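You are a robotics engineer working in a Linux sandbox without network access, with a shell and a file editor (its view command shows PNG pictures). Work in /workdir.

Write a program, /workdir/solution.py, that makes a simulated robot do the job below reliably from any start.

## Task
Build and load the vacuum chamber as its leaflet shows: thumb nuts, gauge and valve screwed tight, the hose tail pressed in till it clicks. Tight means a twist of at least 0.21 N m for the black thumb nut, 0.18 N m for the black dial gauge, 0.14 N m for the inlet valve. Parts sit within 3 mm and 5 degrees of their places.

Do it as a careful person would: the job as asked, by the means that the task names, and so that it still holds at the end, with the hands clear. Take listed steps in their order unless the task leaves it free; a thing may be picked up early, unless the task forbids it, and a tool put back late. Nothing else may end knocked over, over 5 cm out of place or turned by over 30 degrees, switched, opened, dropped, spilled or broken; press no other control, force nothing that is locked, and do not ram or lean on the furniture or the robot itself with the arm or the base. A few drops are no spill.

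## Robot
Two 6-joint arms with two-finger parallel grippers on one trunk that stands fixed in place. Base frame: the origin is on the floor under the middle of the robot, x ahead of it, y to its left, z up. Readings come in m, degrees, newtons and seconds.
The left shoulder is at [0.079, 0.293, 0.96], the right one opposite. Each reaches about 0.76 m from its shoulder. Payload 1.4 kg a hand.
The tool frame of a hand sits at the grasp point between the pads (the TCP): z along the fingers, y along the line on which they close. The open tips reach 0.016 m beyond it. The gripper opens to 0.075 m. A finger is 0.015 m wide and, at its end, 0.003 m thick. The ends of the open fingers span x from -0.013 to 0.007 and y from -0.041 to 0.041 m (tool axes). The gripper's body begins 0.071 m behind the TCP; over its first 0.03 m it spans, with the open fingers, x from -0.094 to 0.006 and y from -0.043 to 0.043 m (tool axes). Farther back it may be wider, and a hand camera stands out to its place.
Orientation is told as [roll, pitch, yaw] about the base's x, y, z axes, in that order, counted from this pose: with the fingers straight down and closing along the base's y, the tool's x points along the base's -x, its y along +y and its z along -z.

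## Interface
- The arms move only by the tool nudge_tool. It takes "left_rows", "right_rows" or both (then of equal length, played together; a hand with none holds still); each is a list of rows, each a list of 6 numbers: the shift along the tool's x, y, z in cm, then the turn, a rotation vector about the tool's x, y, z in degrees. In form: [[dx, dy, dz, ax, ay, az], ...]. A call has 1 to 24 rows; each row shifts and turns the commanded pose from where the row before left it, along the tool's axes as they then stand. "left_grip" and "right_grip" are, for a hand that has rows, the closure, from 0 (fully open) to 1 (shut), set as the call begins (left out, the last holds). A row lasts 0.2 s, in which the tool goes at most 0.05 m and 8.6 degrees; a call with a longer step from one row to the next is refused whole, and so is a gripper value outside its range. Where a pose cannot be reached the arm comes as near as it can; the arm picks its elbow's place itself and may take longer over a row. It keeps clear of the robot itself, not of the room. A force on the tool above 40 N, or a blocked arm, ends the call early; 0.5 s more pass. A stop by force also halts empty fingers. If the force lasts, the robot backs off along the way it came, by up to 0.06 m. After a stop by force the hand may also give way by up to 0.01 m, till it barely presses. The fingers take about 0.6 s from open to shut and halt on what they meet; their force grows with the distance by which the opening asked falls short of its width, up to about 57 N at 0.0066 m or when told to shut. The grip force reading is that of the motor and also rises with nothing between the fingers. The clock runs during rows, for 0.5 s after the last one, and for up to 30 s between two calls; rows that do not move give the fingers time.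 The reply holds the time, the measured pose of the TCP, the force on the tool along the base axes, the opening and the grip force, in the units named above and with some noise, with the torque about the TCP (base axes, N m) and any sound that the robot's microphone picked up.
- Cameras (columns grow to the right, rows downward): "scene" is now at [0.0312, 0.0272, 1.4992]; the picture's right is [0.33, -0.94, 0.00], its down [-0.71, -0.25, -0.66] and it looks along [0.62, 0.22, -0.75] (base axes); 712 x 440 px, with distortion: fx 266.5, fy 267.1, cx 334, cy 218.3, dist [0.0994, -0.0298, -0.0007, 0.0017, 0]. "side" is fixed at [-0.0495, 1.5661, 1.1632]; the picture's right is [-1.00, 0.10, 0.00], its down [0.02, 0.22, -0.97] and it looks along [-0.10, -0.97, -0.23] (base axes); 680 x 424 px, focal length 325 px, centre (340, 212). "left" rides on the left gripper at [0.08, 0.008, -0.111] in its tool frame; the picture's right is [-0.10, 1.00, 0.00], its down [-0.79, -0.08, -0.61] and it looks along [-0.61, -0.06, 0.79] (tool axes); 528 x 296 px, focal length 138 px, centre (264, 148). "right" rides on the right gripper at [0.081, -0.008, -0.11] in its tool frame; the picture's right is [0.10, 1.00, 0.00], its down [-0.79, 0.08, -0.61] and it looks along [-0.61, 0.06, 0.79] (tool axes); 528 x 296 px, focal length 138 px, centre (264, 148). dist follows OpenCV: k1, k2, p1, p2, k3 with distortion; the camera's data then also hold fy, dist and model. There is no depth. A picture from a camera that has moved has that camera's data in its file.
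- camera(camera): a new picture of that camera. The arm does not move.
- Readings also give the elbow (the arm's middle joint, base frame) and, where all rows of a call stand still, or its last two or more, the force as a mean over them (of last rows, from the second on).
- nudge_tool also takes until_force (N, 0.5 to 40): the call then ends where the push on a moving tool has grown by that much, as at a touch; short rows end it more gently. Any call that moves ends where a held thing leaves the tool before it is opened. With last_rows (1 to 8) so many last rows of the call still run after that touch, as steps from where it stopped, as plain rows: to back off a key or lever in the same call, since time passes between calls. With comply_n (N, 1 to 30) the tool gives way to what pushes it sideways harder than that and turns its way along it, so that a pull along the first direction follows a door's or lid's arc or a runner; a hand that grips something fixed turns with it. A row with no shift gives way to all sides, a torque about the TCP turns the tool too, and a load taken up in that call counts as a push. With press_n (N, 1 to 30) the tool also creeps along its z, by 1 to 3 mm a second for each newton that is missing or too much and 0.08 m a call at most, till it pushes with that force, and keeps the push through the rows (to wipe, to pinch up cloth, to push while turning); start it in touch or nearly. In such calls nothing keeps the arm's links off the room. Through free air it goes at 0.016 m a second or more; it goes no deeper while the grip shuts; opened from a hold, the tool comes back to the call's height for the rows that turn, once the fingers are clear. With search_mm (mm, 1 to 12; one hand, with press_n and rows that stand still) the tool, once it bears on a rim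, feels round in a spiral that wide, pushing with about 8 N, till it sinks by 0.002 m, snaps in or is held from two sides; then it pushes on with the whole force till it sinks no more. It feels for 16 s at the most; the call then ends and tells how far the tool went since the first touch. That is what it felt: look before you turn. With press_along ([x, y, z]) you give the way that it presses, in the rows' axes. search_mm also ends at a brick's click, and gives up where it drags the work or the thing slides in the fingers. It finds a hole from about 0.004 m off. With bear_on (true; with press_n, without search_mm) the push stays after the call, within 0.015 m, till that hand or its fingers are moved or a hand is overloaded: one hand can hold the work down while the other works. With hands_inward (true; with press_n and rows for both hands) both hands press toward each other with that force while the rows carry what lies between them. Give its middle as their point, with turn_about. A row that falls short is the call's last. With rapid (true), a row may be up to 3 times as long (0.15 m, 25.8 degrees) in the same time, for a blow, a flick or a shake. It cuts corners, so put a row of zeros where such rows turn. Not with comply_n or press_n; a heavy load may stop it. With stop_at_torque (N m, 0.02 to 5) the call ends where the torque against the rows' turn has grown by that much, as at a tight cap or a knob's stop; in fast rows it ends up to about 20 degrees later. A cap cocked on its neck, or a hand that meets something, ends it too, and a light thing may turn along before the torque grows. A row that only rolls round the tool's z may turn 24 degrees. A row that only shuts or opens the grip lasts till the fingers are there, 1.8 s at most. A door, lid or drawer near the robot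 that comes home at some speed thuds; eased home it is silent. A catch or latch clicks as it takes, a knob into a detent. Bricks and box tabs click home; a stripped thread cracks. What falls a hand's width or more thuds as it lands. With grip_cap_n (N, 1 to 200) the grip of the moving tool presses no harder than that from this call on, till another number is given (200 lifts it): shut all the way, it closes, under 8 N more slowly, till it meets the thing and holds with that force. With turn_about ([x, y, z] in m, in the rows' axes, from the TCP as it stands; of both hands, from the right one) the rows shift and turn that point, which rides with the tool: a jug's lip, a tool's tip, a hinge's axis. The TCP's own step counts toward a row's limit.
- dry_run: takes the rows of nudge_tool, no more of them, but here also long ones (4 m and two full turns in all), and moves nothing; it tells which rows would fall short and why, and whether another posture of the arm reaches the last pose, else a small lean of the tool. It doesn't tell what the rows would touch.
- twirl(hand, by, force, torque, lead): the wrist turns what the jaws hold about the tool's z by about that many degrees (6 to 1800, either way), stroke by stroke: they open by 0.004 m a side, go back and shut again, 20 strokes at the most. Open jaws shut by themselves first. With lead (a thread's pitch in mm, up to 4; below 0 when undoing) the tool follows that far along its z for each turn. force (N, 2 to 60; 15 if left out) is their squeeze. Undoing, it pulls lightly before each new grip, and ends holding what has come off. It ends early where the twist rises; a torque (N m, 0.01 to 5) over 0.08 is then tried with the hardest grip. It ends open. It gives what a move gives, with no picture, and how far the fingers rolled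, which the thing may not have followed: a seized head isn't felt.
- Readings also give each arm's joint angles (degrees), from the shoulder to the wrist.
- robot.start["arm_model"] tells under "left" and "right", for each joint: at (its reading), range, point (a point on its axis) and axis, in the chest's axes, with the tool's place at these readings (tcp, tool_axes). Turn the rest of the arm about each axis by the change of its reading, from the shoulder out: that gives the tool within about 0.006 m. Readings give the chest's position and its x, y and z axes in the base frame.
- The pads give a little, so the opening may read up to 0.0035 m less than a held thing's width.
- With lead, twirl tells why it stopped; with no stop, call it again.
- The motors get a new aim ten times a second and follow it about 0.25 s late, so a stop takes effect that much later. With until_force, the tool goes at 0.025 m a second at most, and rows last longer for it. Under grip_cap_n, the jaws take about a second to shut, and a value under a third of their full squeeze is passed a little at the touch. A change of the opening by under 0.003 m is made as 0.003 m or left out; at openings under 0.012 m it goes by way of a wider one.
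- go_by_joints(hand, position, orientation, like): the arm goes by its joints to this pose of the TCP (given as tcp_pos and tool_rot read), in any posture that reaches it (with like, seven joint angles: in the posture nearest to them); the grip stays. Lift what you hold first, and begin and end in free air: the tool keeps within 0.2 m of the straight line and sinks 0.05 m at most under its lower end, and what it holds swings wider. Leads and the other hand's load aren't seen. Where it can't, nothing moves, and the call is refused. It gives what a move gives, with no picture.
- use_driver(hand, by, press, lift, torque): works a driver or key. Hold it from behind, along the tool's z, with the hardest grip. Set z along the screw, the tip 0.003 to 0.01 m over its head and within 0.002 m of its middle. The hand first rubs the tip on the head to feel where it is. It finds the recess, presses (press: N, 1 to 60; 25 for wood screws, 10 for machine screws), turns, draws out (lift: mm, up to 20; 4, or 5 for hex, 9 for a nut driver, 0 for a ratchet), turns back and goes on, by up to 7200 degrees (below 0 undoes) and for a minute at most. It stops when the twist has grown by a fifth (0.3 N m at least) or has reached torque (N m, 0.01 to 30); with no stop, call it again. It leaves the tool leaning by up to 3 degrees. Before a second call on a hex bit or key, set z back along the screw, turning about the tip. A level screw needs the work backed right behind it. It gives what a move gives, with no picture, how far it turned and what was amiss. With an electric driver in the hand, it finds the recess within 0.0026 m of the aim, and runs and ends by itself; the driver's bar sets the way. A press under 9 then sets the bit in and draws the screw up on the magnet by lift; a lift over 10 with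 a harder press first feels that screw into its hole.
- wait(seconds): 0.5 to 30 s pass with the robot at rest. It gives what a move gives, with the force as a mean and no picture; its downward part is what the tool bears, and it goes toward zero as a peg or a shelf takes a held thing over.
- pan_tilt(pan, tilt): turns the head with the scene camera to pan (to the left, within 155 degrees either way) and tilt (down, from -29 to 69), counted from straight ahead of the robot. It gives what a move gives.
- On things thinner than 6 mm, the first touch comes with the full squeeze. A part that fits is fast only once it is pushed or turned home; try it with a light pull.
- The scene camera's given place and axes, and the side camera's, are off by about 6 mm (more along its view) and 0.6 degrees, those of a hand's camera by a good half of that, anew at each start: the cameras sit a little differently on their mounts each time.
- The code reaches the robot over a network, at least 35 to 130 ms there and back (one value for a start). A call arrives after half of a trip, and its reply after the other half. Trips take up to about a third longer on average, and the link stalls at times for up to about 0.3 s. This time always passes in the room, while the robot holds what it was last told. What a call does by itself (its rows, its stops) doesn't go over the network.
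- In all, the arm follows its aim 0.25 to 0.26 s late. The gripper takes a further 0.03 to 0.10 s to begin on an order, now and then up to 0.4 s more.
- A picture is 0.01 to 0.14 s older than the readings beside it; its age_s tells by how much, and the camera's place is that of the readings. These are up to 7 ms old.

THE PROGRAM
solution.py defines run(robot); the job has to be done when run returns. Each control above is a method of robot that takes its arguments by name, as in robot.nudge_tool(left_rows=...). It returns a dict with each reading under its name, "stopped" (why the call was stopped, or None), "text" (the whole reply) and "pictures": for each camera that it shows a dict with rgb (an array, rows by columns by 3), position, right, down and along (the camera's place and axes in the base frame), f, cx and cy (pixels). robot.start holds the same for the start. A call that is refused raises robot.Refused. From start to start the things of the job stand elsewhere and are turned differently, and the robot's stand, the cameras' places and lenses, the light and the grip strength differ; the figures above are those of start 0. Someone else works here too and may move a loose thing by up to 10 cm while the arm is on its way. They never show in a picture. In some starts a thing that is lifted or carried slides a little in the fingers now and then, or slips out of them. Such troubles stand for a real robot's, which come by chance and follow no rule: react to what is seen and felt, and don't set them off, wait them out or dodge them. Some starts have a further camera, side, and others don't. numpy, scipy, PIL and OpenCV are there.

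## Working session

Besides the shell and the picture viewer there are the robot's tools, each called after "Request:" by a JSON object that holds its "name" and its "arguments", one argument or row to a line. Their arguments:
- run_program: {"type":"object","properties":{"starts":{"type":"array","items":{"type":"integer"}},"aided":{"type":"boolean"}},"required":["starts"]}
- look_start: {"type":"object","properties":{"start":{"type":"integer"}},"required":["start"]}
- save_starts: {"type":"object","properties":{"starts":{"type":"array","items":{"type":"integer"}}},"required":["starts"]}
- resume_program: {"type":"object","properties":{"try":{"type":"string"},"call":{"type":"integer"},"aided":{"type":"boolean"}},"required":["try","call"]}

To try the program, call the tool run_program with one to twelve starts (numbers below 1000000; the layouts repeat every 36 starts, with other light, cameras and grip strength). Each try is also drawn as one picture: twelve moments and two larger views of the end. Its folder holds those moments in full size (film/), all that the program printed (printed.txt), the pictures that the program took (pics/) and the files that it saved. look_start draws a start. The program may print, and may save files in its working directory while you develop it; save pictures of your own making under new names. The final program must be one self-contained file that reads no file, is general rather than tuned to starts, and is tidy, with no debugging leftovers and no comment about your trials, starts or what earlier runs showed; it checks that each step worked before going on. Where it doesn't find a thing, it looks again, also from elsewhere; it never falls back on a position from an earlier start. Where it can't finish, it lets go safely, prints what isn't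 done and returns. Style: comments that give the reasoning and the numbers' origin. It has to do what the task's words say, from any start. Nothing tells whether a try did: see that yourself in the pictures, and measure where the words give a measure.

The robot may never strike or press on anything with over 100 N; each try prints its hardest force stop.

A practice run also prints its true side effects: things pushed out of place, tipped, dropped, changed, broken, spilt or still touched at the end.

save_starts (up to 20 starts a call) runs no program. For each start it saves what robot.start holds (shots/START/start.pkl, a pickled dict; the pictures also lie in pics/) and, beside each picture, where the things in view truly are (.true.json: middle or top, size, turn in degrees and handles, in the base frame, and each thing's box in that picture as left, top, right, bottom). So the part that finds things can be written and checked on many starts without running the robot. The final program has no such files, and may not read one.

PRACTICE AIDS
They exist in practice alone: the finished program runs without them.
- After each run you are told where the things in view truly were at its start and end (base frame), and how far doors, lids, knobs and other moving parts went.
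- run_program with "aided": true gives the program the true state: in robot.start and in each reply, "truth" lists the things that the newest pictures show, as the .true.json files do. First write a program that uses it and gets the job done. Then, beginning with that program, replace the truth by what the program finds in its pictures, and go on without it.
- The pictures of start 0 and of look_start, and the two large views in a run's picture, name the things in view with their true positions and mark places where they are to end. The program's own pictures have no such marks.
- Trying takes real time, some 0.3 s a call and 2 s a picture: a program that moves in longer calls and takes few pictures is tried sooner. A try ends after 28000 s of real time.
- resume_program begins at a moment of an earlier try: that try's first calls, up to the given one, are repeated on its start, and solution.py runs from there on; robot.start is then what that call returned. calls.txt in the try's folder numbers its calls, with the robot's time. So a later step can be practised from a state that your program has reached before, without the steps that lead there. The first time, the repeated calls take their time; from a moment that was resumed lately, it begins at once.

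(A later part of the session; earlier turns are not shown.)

View /tmp/m.png

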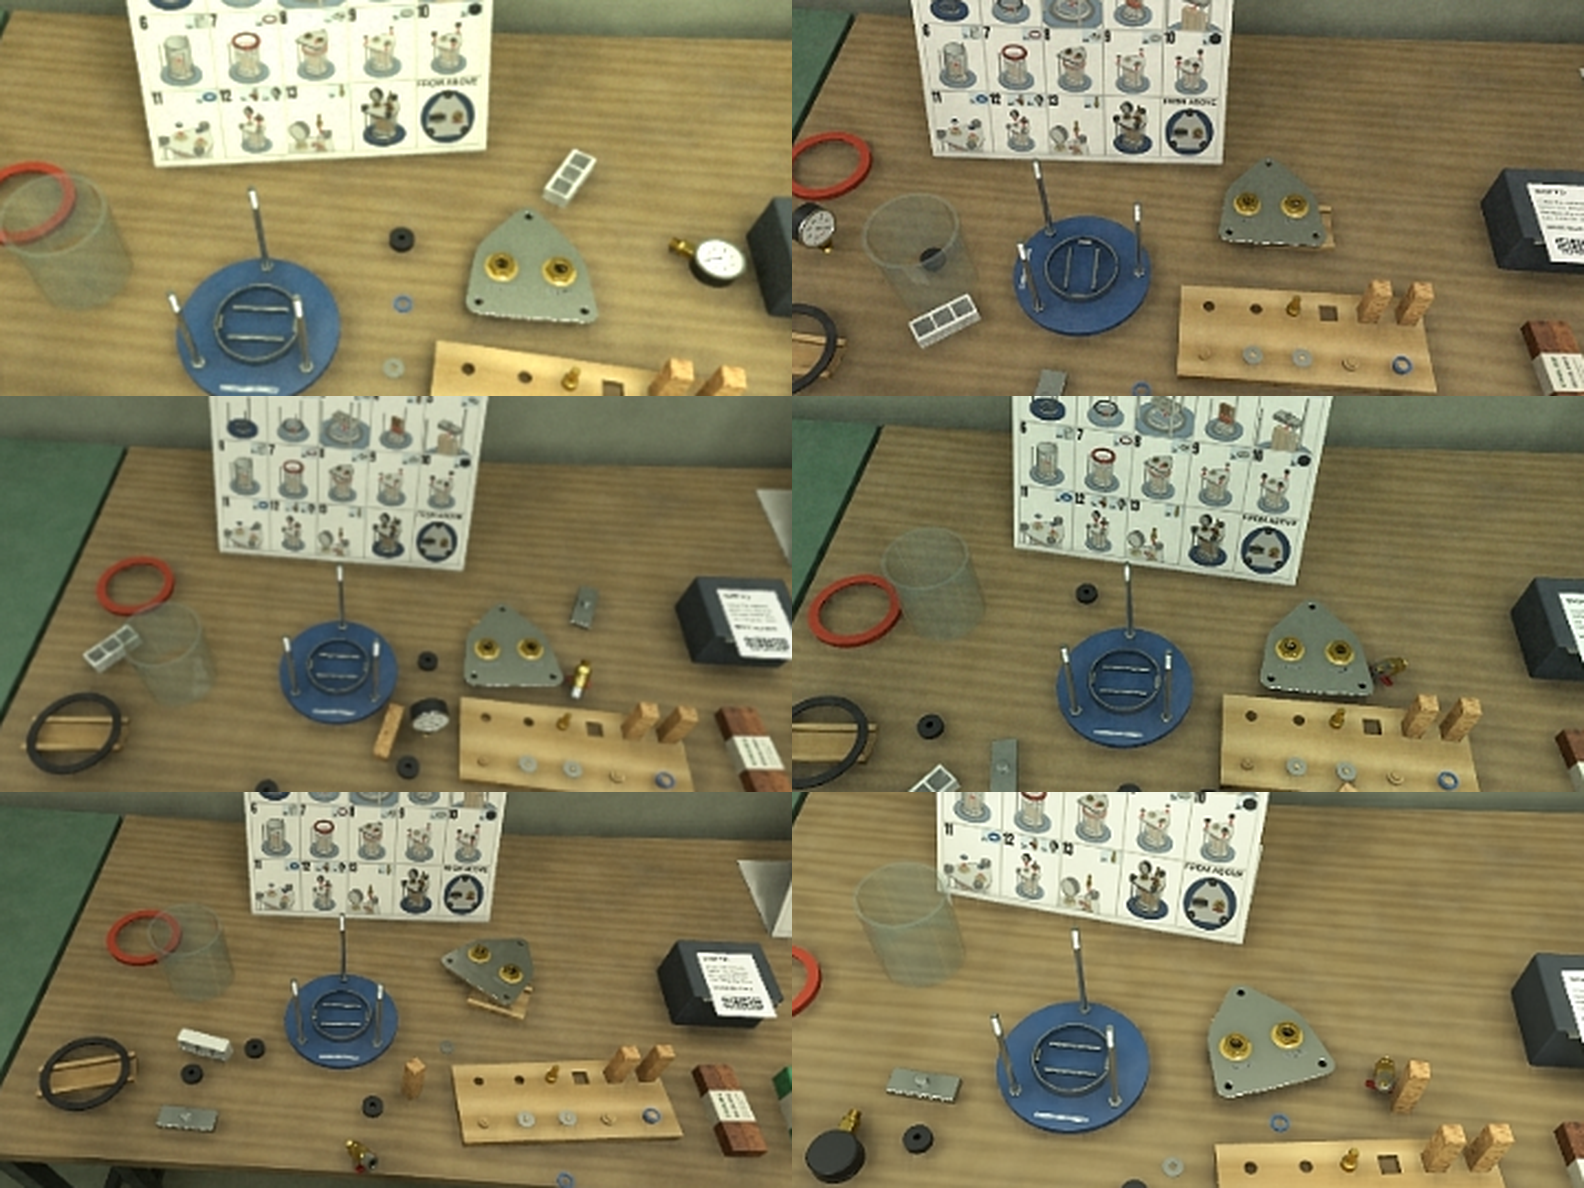

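```bash
cd /workdir; wc -l src/*; cat src/a_geometry.py src/b_shapes.py src/c_vision.py
```

```text
   170 src/a_geometry.py
   164 src/b_shapes.py
   209 src/c_vision.py
   343 src/d_arm.py
   156 src/e_calibration.py
   138 src/f_parts.py
   144 src/g_finding.py
   145 src/h_planning.py
   164 src/i_cell.py
   104 src/j_grips.py
   327 src/k_handling.py
   157 src/l_arranging.py
   134 src/m_screwing.py
    89 src/n_job.py
  2444 total
import copy
import itertools

import cv2
import numpy as np
from scipy.spatial import ConvexHull, cKDTree
from scipy.spatial.distance import cdist
from scipy.spatial.transform import Rotation

MM = 1e-3
DEG = np.pi / 180
EX, EY, EZ = np.eye(3)
FINGERS_DOWN = np.diag([-1.0, 1.0, -1.0])  # tool axes at roll = pitch = yaw = 0


class Failed(Exception):
    """A step, or one attempt at it, did not work out."""


# ---------------------------------------------------------------------------
# Poses: 4 x 4 matrices, in metres and radians; most helpers also take stacks.
# ---------------------------------------------------------------------------

def pose(rotation=None, at=(0, 0, 0)):
    T = np.eye(4)
    if rotation is not None:
        T[:3, :3] = rotation
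    T[:3, 3] = at
    return T


def inverse(T):
    out = np.zeros_like(T)
    out[..., :3, :3] = np.swapaxes(T[..., :3, :3], -1, -2)
    out[..., :3, 3] = -np.einsum("...ji,...j->...i", T[..., :3, :3], T[..., :3, 3])
    out[..., 3, 3] = 1
    return out


def apply(T, points):
    return np.asarray(points, float) @ T[:3, :3].T + T[:3, 3]


def turn(vector):
    return cv2.Rodrigues(np.asarray(vector, float))[0]


def turn_vector(rotation):
    return Rotation.from_matrix(rotation[..., :3, :3]).as_rotvec()


def flat(x=0.0, y=0.0, z=0.0, yaw=0.0):
    return pose(turn(yaw * EZ), (x, y, z))


def nudged(x):
    """The pose for a small shift x[:3] and turn x[3:]."""
    return pose(turn(x[3:]), x[:3])


def shifted(T, by):
    return pose(T[:3, :3], T[:3, 3] + by)


def yaw_of(T):
    return np.arctan2(T[1, 0] - T[0, 1], T[0, 0] + T[1, 1])


def tilt_of(T):
    return np.arccos(np.clip(T[2, 2], -1, 1))


def wrapped(angle, period=2 * np.pi):
    return (angle + period / 2) % period - period / 2


def norm(v):
    return np.sqrt(np.sum(np.square(v), axis=-1))


def unit(v):
    return v / (norm(v)[..., None] + 1e-12)


def hand_axes(heading, lean=0.0, roll=0.0):
    """Fingers down, rolled about themselves, then leaned out toward `heading`."""
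    return turn(heading * EZ) @ turn(-lean * EY) @ turn(roll * EZ) @ FINGERS_DOWN


# ---------------------------------------------------------------------------
# Kinematics. The lengths are those of robot.start["arm_model"], turned to the
# posture with the upper arm upright, the forearm level and the fingers down.
# ---------------------------------------------------------------------------

JOINTS = [0, 1, 3, 4, 5, 6]  # the third of the seven angles read is a dummy
SQUARE = np.array([0, 0, 90, 90, 90, 0]) * DEG
LOWEST = np.array([-148, -88, 2, -88, 2, -118]) * DEG
HIGHEST = np.array([173, 118, 175, 88, 178, 118]) * DEG
SHOULDER = np.array([0.020, 0, 0])
UPPER_ARM = np.array([0, 0, 0.264])
FOREARM = np.array([0.245, 0, 0.060])
WRIST_DROP = np.array([0, 0, -0.074])
WRIST_TO_TCP = np.array([0.044, 0, 0.1663])  # tool axes


def about(axis, angle):
    """Stack of rotations about base axis 0, 1 or 2."""
    R = np.zeros(np.shape(angle) + (3, 3))
    i, j = (axis + 1) % 3, (axis + 2) % 3
    R[..., axis, axis] = 1
    R[..., i, i] = R[..., j, j] = np.cos(angle)
    R[..., j, i] = np.sin(angle)
    R[..., i, j] = -R[..., j, i]
    return R


class Chain:
    def __init__(self, side):
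        self.sign = 1 if side == "left" else -1
        self.root = np.array([0.06, 0.3 * self.sign, 0.96])

    def frames(self, q):
        """Tool pose, and a point on each joint's axis with its direction."""
        d, s = np.moveaxis(np.asarray(q) - SQUARE, -1, 0), self.sign
        r1 = about(2, -s * d[0])
        r2, r3, r4 = (r1 @ about(1, d[1:k].sum(0)) for k in (2, 3, 4))
        r5 = r4 @ about(0, s * d[4])
        tool = r5 @ about(2, s * d[5]) @ FINGERS_DOWN
        shoulder = self.root + r1 @ SHOULDER
        elbow = shoulder + r2 @ UPPER_ARM
        knuckle = elbow + r3 @ FOREARM
        wrist = knuckle + r4 @ WRIST_DROP
        T = np.zeros(d.shape[1:] + (4, 4))
        T[..., :3, :3], T[..., :3, 3], T[..., 3, 3] = tool, wrist + tool @ WRIST_TO_TCP, 1
        points = np.stack([self.root + 0 * wrist, shoulder, elbow, knuckle, wrist, wrist], -2)
        axes = np.stack([-s * r1[..., 2], r1[..., 1], r1[..., 1], r1[..., 1],
                         s * r4[..., 0], s * r5[..., 2]], -2)
        return T, points, axes

    def tool(self, q):
        return self.frames(q)[0]

    def jacobian(self, q, point=(0, 0, 0)):
        """Shift of a point (tool axes) and turn of the tool, per joint angle."""
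        T, points, axes = self.frames(q)
        return np.vstack([np.cross(axes, apply(T, point) - points).T, axes.T])

    def solve(self, T):
        """Elbow-up joint angles for tool poses; NaN where the arm is too short."""
        s = self.sign
        wrist = T[..., :3, 3] - T[..., :3, :3] @ WRIST_TO_TCP - self.root
        heading = np.arctan2(wrist[..., 1], wrist[..., 0])
        M = about(2, -heading) @ T[..., :3, :3] @ FINGERS_DOWN
        pitch = np.arctan2(M[..., 0, 2], M[..., 2, 2])
        out = norm(wrist[..., :2]) - SHOULDER[0] - WRIST_DROP[2] * np.sin(pitch)
        up = wrist[..., 2] - WRIST_DROP[2] * np.cos(pitch)
        a, b, c = UPPER_ARM[2], norm(FOREARM), np.hypot(out, up)
        with np.errstate(invalid="ignore"):
            q2 = np.arctan2(out, up) - np.arccos((a * a + c * c - b * b) / (2 * a * c))
            q3 = np.arccos((c * c - a * a - b * b) / (2 * a * b)) - np.arctan2(FOREARM[0], FOREARM[2])
        return SQUARE + np.stack([-s * heading, q2, q3, pitch - q2 - q3,
                                  -s * np.arcsin(np.clip(M[..., 1, 2], -1, 1)),
                                  s * np.arctan2(M[..., 1, 0], M[..., 1, 1])], -1)

    def wrist_load(self, q):
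        """Torque of the hand's weight (about 1.1 kg) on the three wrist joints."""
        T, points, axes = self.frames(q)
        middle = T[..., :3, 3] + T[..., :3, :3] @ np.array([-0.028, 0, -0.125])
        torque = np.sum(axes * np.cross(middle[..., None, :] - points, -11 * EZ), -1)
        return torque * np.array([0, 0, 0, 1, 1, 1])


# ---------------------------------------------------------------------------
# Solids. A part is a list of them; they give its edges for the cameras, tell
# what they hide, and how far a point is from them. Sizes are given in mm.
# `tone` is the change of colour from outside an outline to inside it, as
# (brightness, red - green, blue - brightness); None where it has no fixed sign.
# ---------------------------------------------------------------------------

def spaced(length, pitch=2 * MM, least=2):
    count = max(least, int(round(length / pitch)))
    return (np.arange(count) + 0.5) / count


def edge(points, along, face_a, face_b, eye):
    """Samples of an edge between two faces: place, way, inward way, faces seen."""
    seen = sum((np.sum(n * (eye - points), -1) > 0).astype(int) for n in (face_a, face_b))
    wide = lambda v: np.broadcast_to(v, points.shape)
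    return np.column_stack([points, wide(along), wide(-(face_a + face_b)), seen])


class Solid:
    def __init__(self, z, at=(0, 0), frame=None, edges="tbs", tone=None, clear=False, weight=1.0):
        self.low, self.high = z[0] * MM, z[1] * MM
        self.frame = pose(at=(at[0] * MM, at[1] * MM, 0)) if frame is None else frame
        self.local = inverse(self.frame)
        self.wanted, self.tone, self.clear, self.weight = edges, tone, clear, weight

    def moved(self, T):
        twin = copy.copy(self)
        twin.frame, twin.local = T @ self.frame, inverse(T @ self.frame)
        return twin

    def curves(self, eye):
        """The wanted edges: t(op), b(ottom), s(ides); T and B are those of a hole."""
        for c in self.edges(apply(self.local, eye)):
            R = self.frame[:3, :3].T
            yield np.column_stack([apply(self.frame, c[:, :3]), c[:, 3:6] @ R, c[:, 6:9] @ R, c[:, 9]])

    def hides(self, points, eye):
        p = apply(self.local, points)
        way = apply(self.local, eye) - p
        length = norm(way)
        way = way / length[:, None]
        rise = np.where(np.abs(way[:, 2]) < 1e-9, 1e-9, way[:, 2])
        a, b = (self.low + 2e-5 - p[:, 2]) / rise, (self.high - 2e-5 - p[:, 2]) / rise
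        near, far = np.maximum(np.minimum(a, b), 0), np.minimum(np.maximum(a, b), length)
        return self.chord(p[:, :2], way[:, :2], near, far) > 0.2 * MM

    def distance(self, points):
        p = apply(self.local, points)
        side = self.sideways(p[..., :2])
        ends = np.maximum(self.low - p[..., 2], p[..., 2] - self.high)
        return np.hypot(np.maximum(side, 0), np.maximum(ends, 0)) + np.minimum(np.maximum(side, ends), 0)


class Round(Solid):
    def __init__(self, radius, z, hole=0.0, **more):
        super().__init__(z, **more)
        self.radius, self.hole = radius * MM, hole * MM

    def edges(self, eye):
        rims = (("t", self.radius, self.high, 1, 1), ("b", self.radius, self.low, 1, -1),
                ("T", self.hole, self.high, -1, 1), ("B", self.hole, self.low, -1, -1))
        for key, radius, z, outward, upward in rims:
            if key in self.wanted:
                a = 2 * np.pi * spaced(2 * np.pi * np.sqrt(radius * 6 * MM), 1.2 * MM)
                out = np.column_stack([np.cos(a), np.sin(a), 0 * a])
                yield edge(radius * out + z * EZ, np.cross(EZ, out), outward * out, upward * EZ, eye)
        if "s" in self.wanted:
            z = self.low + spaced(self.high - self.low) * (self.high - self.low)
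            for side in (1, -1):
                a = np.arctan2(eye[1], eye[0]) + side * np.arccos(min(1, self.radius / norm(eye[:2])))
                out = np.array([np.cos(a), np.sin(a), 0])
                line = edge(self.radius * out + np.outer(z, EZ), EZ, out, out, eye)
                line[:, 9] = 1
                yield line

    def chord(self, p, way, near, far):
        a, b, c = np.sum(way * way, 1) + 1e-12, np.sum(p * way, 1), np.sum(p * p, 1)

        def within(radius):
            half = np.sqrt(np.maximum(b * b - a * (c - radius ** 2), 0))
            return np.maximum(np.minimum(far, (half - b) / a) - np.maximum(near, (-half - b) / a), 0)
        return within(self.radius - 2e-5) - (within(self.hole + 2e-5) if self.hole else 0)

    def sideways(self, p):
        r = norm(p)
        return np.maximum(r - self.radius, self.hole - r) if self.hole else r - self.radius

    def footprint(self):
        a = 2 * np.pi * spaced(2 * np.pi * self.radius, 12 * MM, 8)
        return self.radius * np.column_stack([np.cos(a), np.sin(a)])


class Glass(Round):
    """A clear tube. Each wall that the eye looks through adds to its tint: those steps are its edges."""

    def edges(self, eye):
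        a = 2 * np.pi * spaced(1, 1 / 120)
        out = np.column_stack([np.cos(a), np.sin(a), 0 * a])
        near = out @ eye > self.radius
        for z, upward in ((self.high, 1), (self.low, -1)):
            radius = np.where(near == (upward * (eye[2] - z) > 0), self.hole, self.radius)
            yield np.column_stack([radius[:, None] * out + z * EZ, np.cross(EZ, out), 0 * out - upward * EZ, 1 + 0 * a])
        yield from super().edges(eye)


class Prism(Solid):
    """A convex polygon, corners counterclockwise, drawn out along z."""

    def __init__(self, corners, z, **more):
        super().__init__(z, **more)
        self.corners = np.array(corners, float) * MM
        self.sides = np.roll(self.corners, -1, 0) - self.corners
        self.normals = unit(self.sides[:, ::-1] * [1, -1])
        self.offsets = np.sum(self.normals * self.corners, 1)

    def edges(self, eye):
        faces = np.column_stack([self.normals, 0 * self.offsets])
        for k, (corner, side) in enumerate(zip(self.corners, self.sides)):
            line = np.r_[corner, 0] + np.outer(spaced(norm(side), least=1), np.r_[side, 0])
            for key, z, upward in (("t", self.high, EZ), ("b", self.low, -EZ)):
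                if key in self.wanted:
                    yield edge(line + z * EZ, unit(np.r_[side, 0]), faces[k], upward, eye)
            if "s" in self.wanted:
                z = self.low + spaced(self.high - self.low) * (self.high - self.low)
                yield edge(np.r_[corner, 0] + np.outer(z, EZ), EZ, faces[k], faces[k - 1], eye)

    def chord(self, p, way, near, far):
        rate = way @ self.normals.T
        rate = np.where(np.abs(rate) < 1e-9, 1e-9, rate)
        t = (self.offsets - 2e-5 - p @ self.normals.T) / rate
        return (np.minimum(np.where(rate > 0, t, 9).min(1), far)
                - np.maximum(np.where(rate < 0, t, -9).max(1), near))

    def sideways(self, p):
        return (p @ self.normals.T - self.offsets).max(-1)

    def footprint(self):
        return np.vstack([c + np.outer(spaced(norm(s), 12 * MM, 1) - spaced(norm(s), 12 * MM, 1)[0], s)
                          for c, s in zip(self.corners, self.sides)])


def box(x, y, z, **more):
    return Prism([(x[0], y[0]), (x[1], y[0]), (x[1], y[1]), (x[0], y[1])], z, **more)


def hexagon(radius, z, start=0.0, **more):
    a = start + np.arange(6) * np.pi / 3
    return Prism(radius * np.column_stack([np.cos(a), np.sin(a)]), z, **more)


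class Wire:
    """A bare outline that hides nothing; `inward` points to the part's side of it."""
    clear, weight = True, 1.0

    def __init__(self, corners, inward, tone):
        self.corners, self.inward, self.tone = np.array(corners, float) * MM, np.array(inward, float), tone

    def curves(self, eye):
        for a, b in zip(self.corners, self.corners[1:]):
            line = a + np.outer(spaced(1, 0.125), b - a)
            yield np.column_stack([line, np.tile(np.r_[unit(b - a), self.inward, 1], (len(line), 1))])


# ---------------------------------------------------------------------------
# Pictures, and fitting a part's edges to them
# ---------------------------------------------------------------------------

def sample(image, pixels):
    shape = pixels.shape[:-1]
    u, v = pixels.reshape(shape[0], -1, 2).astype(np.float32).transpose(2, 0, 1)
    out = cv2.remap(image, u, v, cv2.INTER_CUBIC, borderMode=cv2.BORDER_REPLICATE)
    return out.reshape(shape + image.shape[2:])


class View:
    """One picture as a pinhole camera at the pose T (x right, y down, z ahead)."""

    def __init__(self, picture):
        self.f = picture["f"]
        self.middle = np.array([picture["cx"], picture["cy"]]) - 0.5  # counted from pixel centres
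        self.K = np.array([[self.f, 0, self.middle[0]], [0, self.f, self.middle[1]], [0, 0, 1]])
        self.rgb = np.ascontiguousarray(picture["rgb"])
        self.free = np.ones(self.rgb.shape[:2], np.uint8)  # 0 where the robot is in the way
        if "dist" in picture:
            lens = self.K.copy()
            lens[1, 1] = picture.get("fy", self.f)
            maps = cv2.initUndistortRectifyMap(lens, np.array(picture["dist"], float), None, self.K,
                                               self.free.shape[::-1], cv2.CV_32FC1)
            self.rgb = cv2.remap(self.rgb, *maps, cv2.INTER_CUBIC)
            self.free = cv2.erode(cv2.remap(self.free, *maps, cv2.INTER_NEAREST), np.ones((5, 5)))
        axes = np.array([picture["right"], picture["down"], picture["along"]]).T
        self.T = pose(Rotation.from_matrix(axes).as_matrix(), picture["position"])
        self.arm = self.shares = None
        self.hands = []  # other hands that stood in the picture, as (solids, pose)
        self.balance(np.ones(3))

    def balance(self, gains):
        self.balanced = rgb = self.rgb.astype(np.float32) * np.asarray(gains, np.float32)
        light = rgb.mean(2)
        self.colour = cv2.GaussianBlur(np.dstack([light, rgb[..., 0] - rgb[..., 1], rgb[..., 2] - light]),
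                                       (0, 0), 0.5)
        self.du, self.dv = (cv2.Scharr(self.colour, -1, *d) / 32 for d in ((1, 0), (0, 1)))

    def pixels(self, points):
        """Pixels of points in the camera's axes; those behind it land far outside."""
        ahead = points[..., 2:] > 0.01
        return np.where(ahead, points[..., :2] / np.maximum(points[..., 2:], 0.01) * self.f + self.middle, -99)

    def project(self, points):
        return self.pixels(apply(inverse(self.T), points))

    def rays(self, pixels):
        flat_rays = np.concatenate([(pixels - self.middle) / self.f, np.ones(pixels.shape[:-1] + (1,))], -1)
        return unit(flat_rays @ self.T[:3, :3].T)

    def usable(self, pixels):
        rows, columns = self.free.shape
        u, v = np.moveaxis(np.round(pixels).astype(int), -1, 0)
        inside = (u > 1) & (u < columns - 2) & (v > 1) & (v < rows - 2)
        return inside & (self.free[np.clip(v, 0, rows - 1), np.clip(u, 0, columns - 1)] > 0)

    def cover(self, points, margin=2):
        """Mark the convex hull of these points (camera axes) as not usable."""
        points = points[points[:, 2] > 0.011]
        if len(points) > 2:
            hull = cv2.convexHull(np.round(np.clip(self.pixels(points), -3000, 3000)).astype(np.int32))
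            cv2.fillConvexPoly(self.free, hull, 0)
            cv2.polylines(self.free, [hull], True, 0, 2 * margin)


class Outline:
    """The edges of solids at the pose T that a view can see, as short samples."""

    def __init__(self, view, solids, T, others=(), masked=True):
        self.view, self.to_camera = view, inverse(view.T) @ T
        eye = inverse(self.to_camera)[:3, 3]
        curves = [(s, c) for s in solids for c in s.curves(eye)]
        per_curve = lambda values: np.repeat(np.array(values, float), [len(c) for _, c in curves], 0)
        data = np.vstack([c for _, c in curves])
        points, along, inward, faces = data[:, :3], data[:, 3:6], data[:, 6:9], data[:, 9]
        pixels = self.pixels(points)
        shown = (faces > 0) | (per_curve([s.clear for s, _ in curves]) > 0)
        for solid in solids:
            if not solid.clear:
                shown[shown] = ~solid.hides(points[shown], eye)
        self.whole = max(shown.sum(), 1)
        shown &= view.usable(pixels) if masked else pixels[:, 0] > 0
        for other_solids, other_T in [*others, *view.hands]:
            relative = inverse(other_T) @ T
            there, other_eye = apply(relative, points), apply(relative, eye)
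            for solid in other_solids:
                if not solid.clear and shown.any():
                    shown[shown] = ~solid.hides(there[shown], other_eye)
        # A crease close beside an outline would only be drawn to that stronger edge.
        crease = faces == 2
        if (shown & crease).any() and (shown & ~crease).any():
            gap = cKDTree(pixels[shown & ~crease]).query(pixels[shown & crease])[0]
            shown[shown & crease] = gap > 2.5
        step = self.pixels(points + 1e-4 * along) - pixels
        normals = unit(step[:, ::-1] * [1, -1])
        normals[np.sum(normals * (self.pixels(points + 1e-4 * inward) - pixels), 1) < 0] *= -1
        tones = per_curve([(0, 0, 0) if s.tone is None else s.tone for s, _ in curves])
        tones[crease] = 0
        # Samples closer than a pixel and a half share their evidence.
        weights = per_curve([s.weight for s, _ in curves]) * np.where(crease, 0.5, 1)
        weights *= np.clip(norm(step) * 1e4 * 1.5 * MM, 0.1, 1.5) / 1.5
        self.all_points, self.shown = points, shown
        self.points, self.at, self.normals = points[shown], pixels[shown], normals[shown]
        self.tones, self.weights = tones[shown], weights[shown]
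        self.curve = per_curve(range(len(curves)))[shown]

    def pixels(self, points):
        return self.view.pixels(apply(self.to_camera, points))

    def strength(self, gradient):
        """Edge strength from colour gradients (sample, position, channel)."""
        signed = np.einsum("npc,nc->np", gradient, self.tones)
        return np.where(self.tones.any(1)[:, None], signed, norm(gradient))

    def measure(self, reach):
        """Offset in pixels to the picture's edge along each normal, and its clarity."""
        offsets = np.arange(-reach - 0.5, reach + 0.75, 0.25)
        at = self.at[:, None] + offsets[:, None] * self.normals[:, None]
        own = (sample(self.view.du, at) * self.normals[:, None, :1]
               + sample(self.view.dv, at) * self.normals[:, None, 1:])
        # Pooling along the curve lifts faint edges over the grain and the wood's streaks.
        pooled, count = own.copy(), np.ones(len(own))
        for k in (1, 2):
            near = (self.curve[k:] == self.curve[:-k]) & (norm(self.at[k:] - self.at[:-k]) < 8)
            pooled[k:] += own[:-k] * near[:, None, None]
            pooled[:-k] += own[k:] * near[:, None, None]
            count[k:] += near
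            count[:-k] += near
        strength = np.maximum(self.strength(pooled / count[:, None, None]), 0)
        inner = strength[:, 1:-1]
        peaks = (inner >= strength[:, :-2]) & (inner > strength[:, 2:])
        merit = peaks * np.sqrt(inner) * np.exp(-(offsets[1:-1] / reach) ** 2)
        best, rows = merit.argmax(1) + 1, np.arange(len(merit))
        before, peak, after = (strength[rows, best + k] for k in (-1, 0, 1))
        offset = offsets[best] + 0.125 * (before - after) / np.minimum(before - 2 * peak + after, -1e-6)
        clarity = np.clip((peak - 1.5) / 6, 0, 1) * (merit.max(1) > 0)  # the grain gives about 1.5
        return np.where(clarity > 0, offset, 0), clarity

    def jacobian(self):
        """Pixels along the normals per shift and turn of the part, in its own axes."""
        p = apply(self.to_camera, self.points)
        slope = np.column_stack([self.normals, -np.sum(self.normals * p[:, :2], 1) / p[:, 2]])
        slope = (slope * self.view.f / p[:, 2:]) @ self.to_camera[:3, :3]
        return np.column_stack([slope, np.cross(self.points, slope)])

    def evidence(self, at):
        """How well edges run through the samples if they lay at these pixels (sample, trial, 2)."""
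        rows, columns = self.view.free.shape
        u, v = np.moveaxis(np.round(at).astype(int), -1, 0)
        u, v = np.clip(u, 0, columns - 1), np.clip(v, 0, rows - 1)
        du, dv, n = self.view.du[v, u], self.view.dv[v, u], self.normals[:, None]
        across = self.strength(du * n[..., :1] + dv * n[..., 1:])
        merit = np.clip(across - 0.5 * np.abs(self.strength(du * n[..., 1:] - dv * n[..., :1])), 0, 8)
        return self.weights @ merit / self.weights.sum()

    def best_shift(self, radius):
        """The shift in whole pixels that puts the outline on the most edges."""
        steps = np.arange(-radius, radius + 1)
        shifts = np.stack(np.meshgrid(steps, steps), -1).reshape(-1, 2)
        merit = self.evidence(self.at[:, None] + shifts) * (1 - 0.1 * (norm(shifts) / radius) ** 2)
        return shifts[merit.argmax()], merit.max()

    def best_slide(self, T, radius):
        """The same for a level shift of the part, which stands at T, by up to `radius`."""
        pixel = norm(apply(self.to_camera, self.points.mean(0))) / self.view.f
        steps = np.linspace(-radius, radius, 2 * int(min(radius / pixel, 25)) + 3)
        shifts = np.stack(np.meshgrid(steps, steps, 0), -1).reshape(-1, 3)
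        merit = self.evidence(self.pixels(self.points[:, None] + shifts @ T[:3, :3]))
        merit *= 1 - 0.1 * (norm(shifts) / radius) ** 2
        return shifts[merit.argmax()], merit.max()


class Fit:
    """A part's pose from its edges in some views, held toward a prior.

    `spread` is the prior's standard deviation of shift (mm) and turn (degrees) in the
    part's axes, or its covariance. `match` is the share of the visible edges that were
    found where the pose puts them, and `seen` the share of the part in the best view.
    """

    def __init__(self, views, solids, T, spread, others=(), reaches=(4, 3, 2, 1.5, 1.5), start=None,
                 masked=True):
        spread = np.array(spread, float)
        covariance = spread if spread.ndim == 2 else np.diag((spread * np.repeat([MM, DEG], 3)) ** 2)
        prior = np.linalg.inv(covariance)
        self.T, self.match, self.seen, self.information = T if start is None else start, 0.0, 0.0, prior
        for reach in reaches:
            outlines = [Outline(view, solids, self.T, others, masked) for view in views]
            outlines = [o for o in outlines if len(o.at) > 5]
            if not outlines:
                self.match = self.seen = 0.0
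                return
            offset, clarity = np.hstack([o.measure(reach) for o in outlines])
            J, weights = np.vstack([o.jacobian() for o in outlines]), np.hstack([o.weights for o in outlines])
            back = inverse(self.T) @ T
            pull, step = prior @ np.r_[back[:3, 3], turn_vector(back)], np.zeros(6)
            for _ in range(6):
                miss = offset - J @ step
                # Neighbouring samples share their errors, so each counts as 0.7 px, not 0.3.
                w = weights * clarity / (1 + (miss / (0.4 * reach)) ** 2) ** 2 / 0.7 ** 2
                self.information = J.T @ (J * w[:, None]) + prior
                step = np.linalg.solve(self.information, J.T @ (w * offset) + pull)
            self.T = self.T @ nudged(step)
            self.match = weights @ (clarity * (np.abs(miss) < 0.7)) / weights.sum()
            self.seen = max(len(o.at) / o.whole for o in outlines)
```

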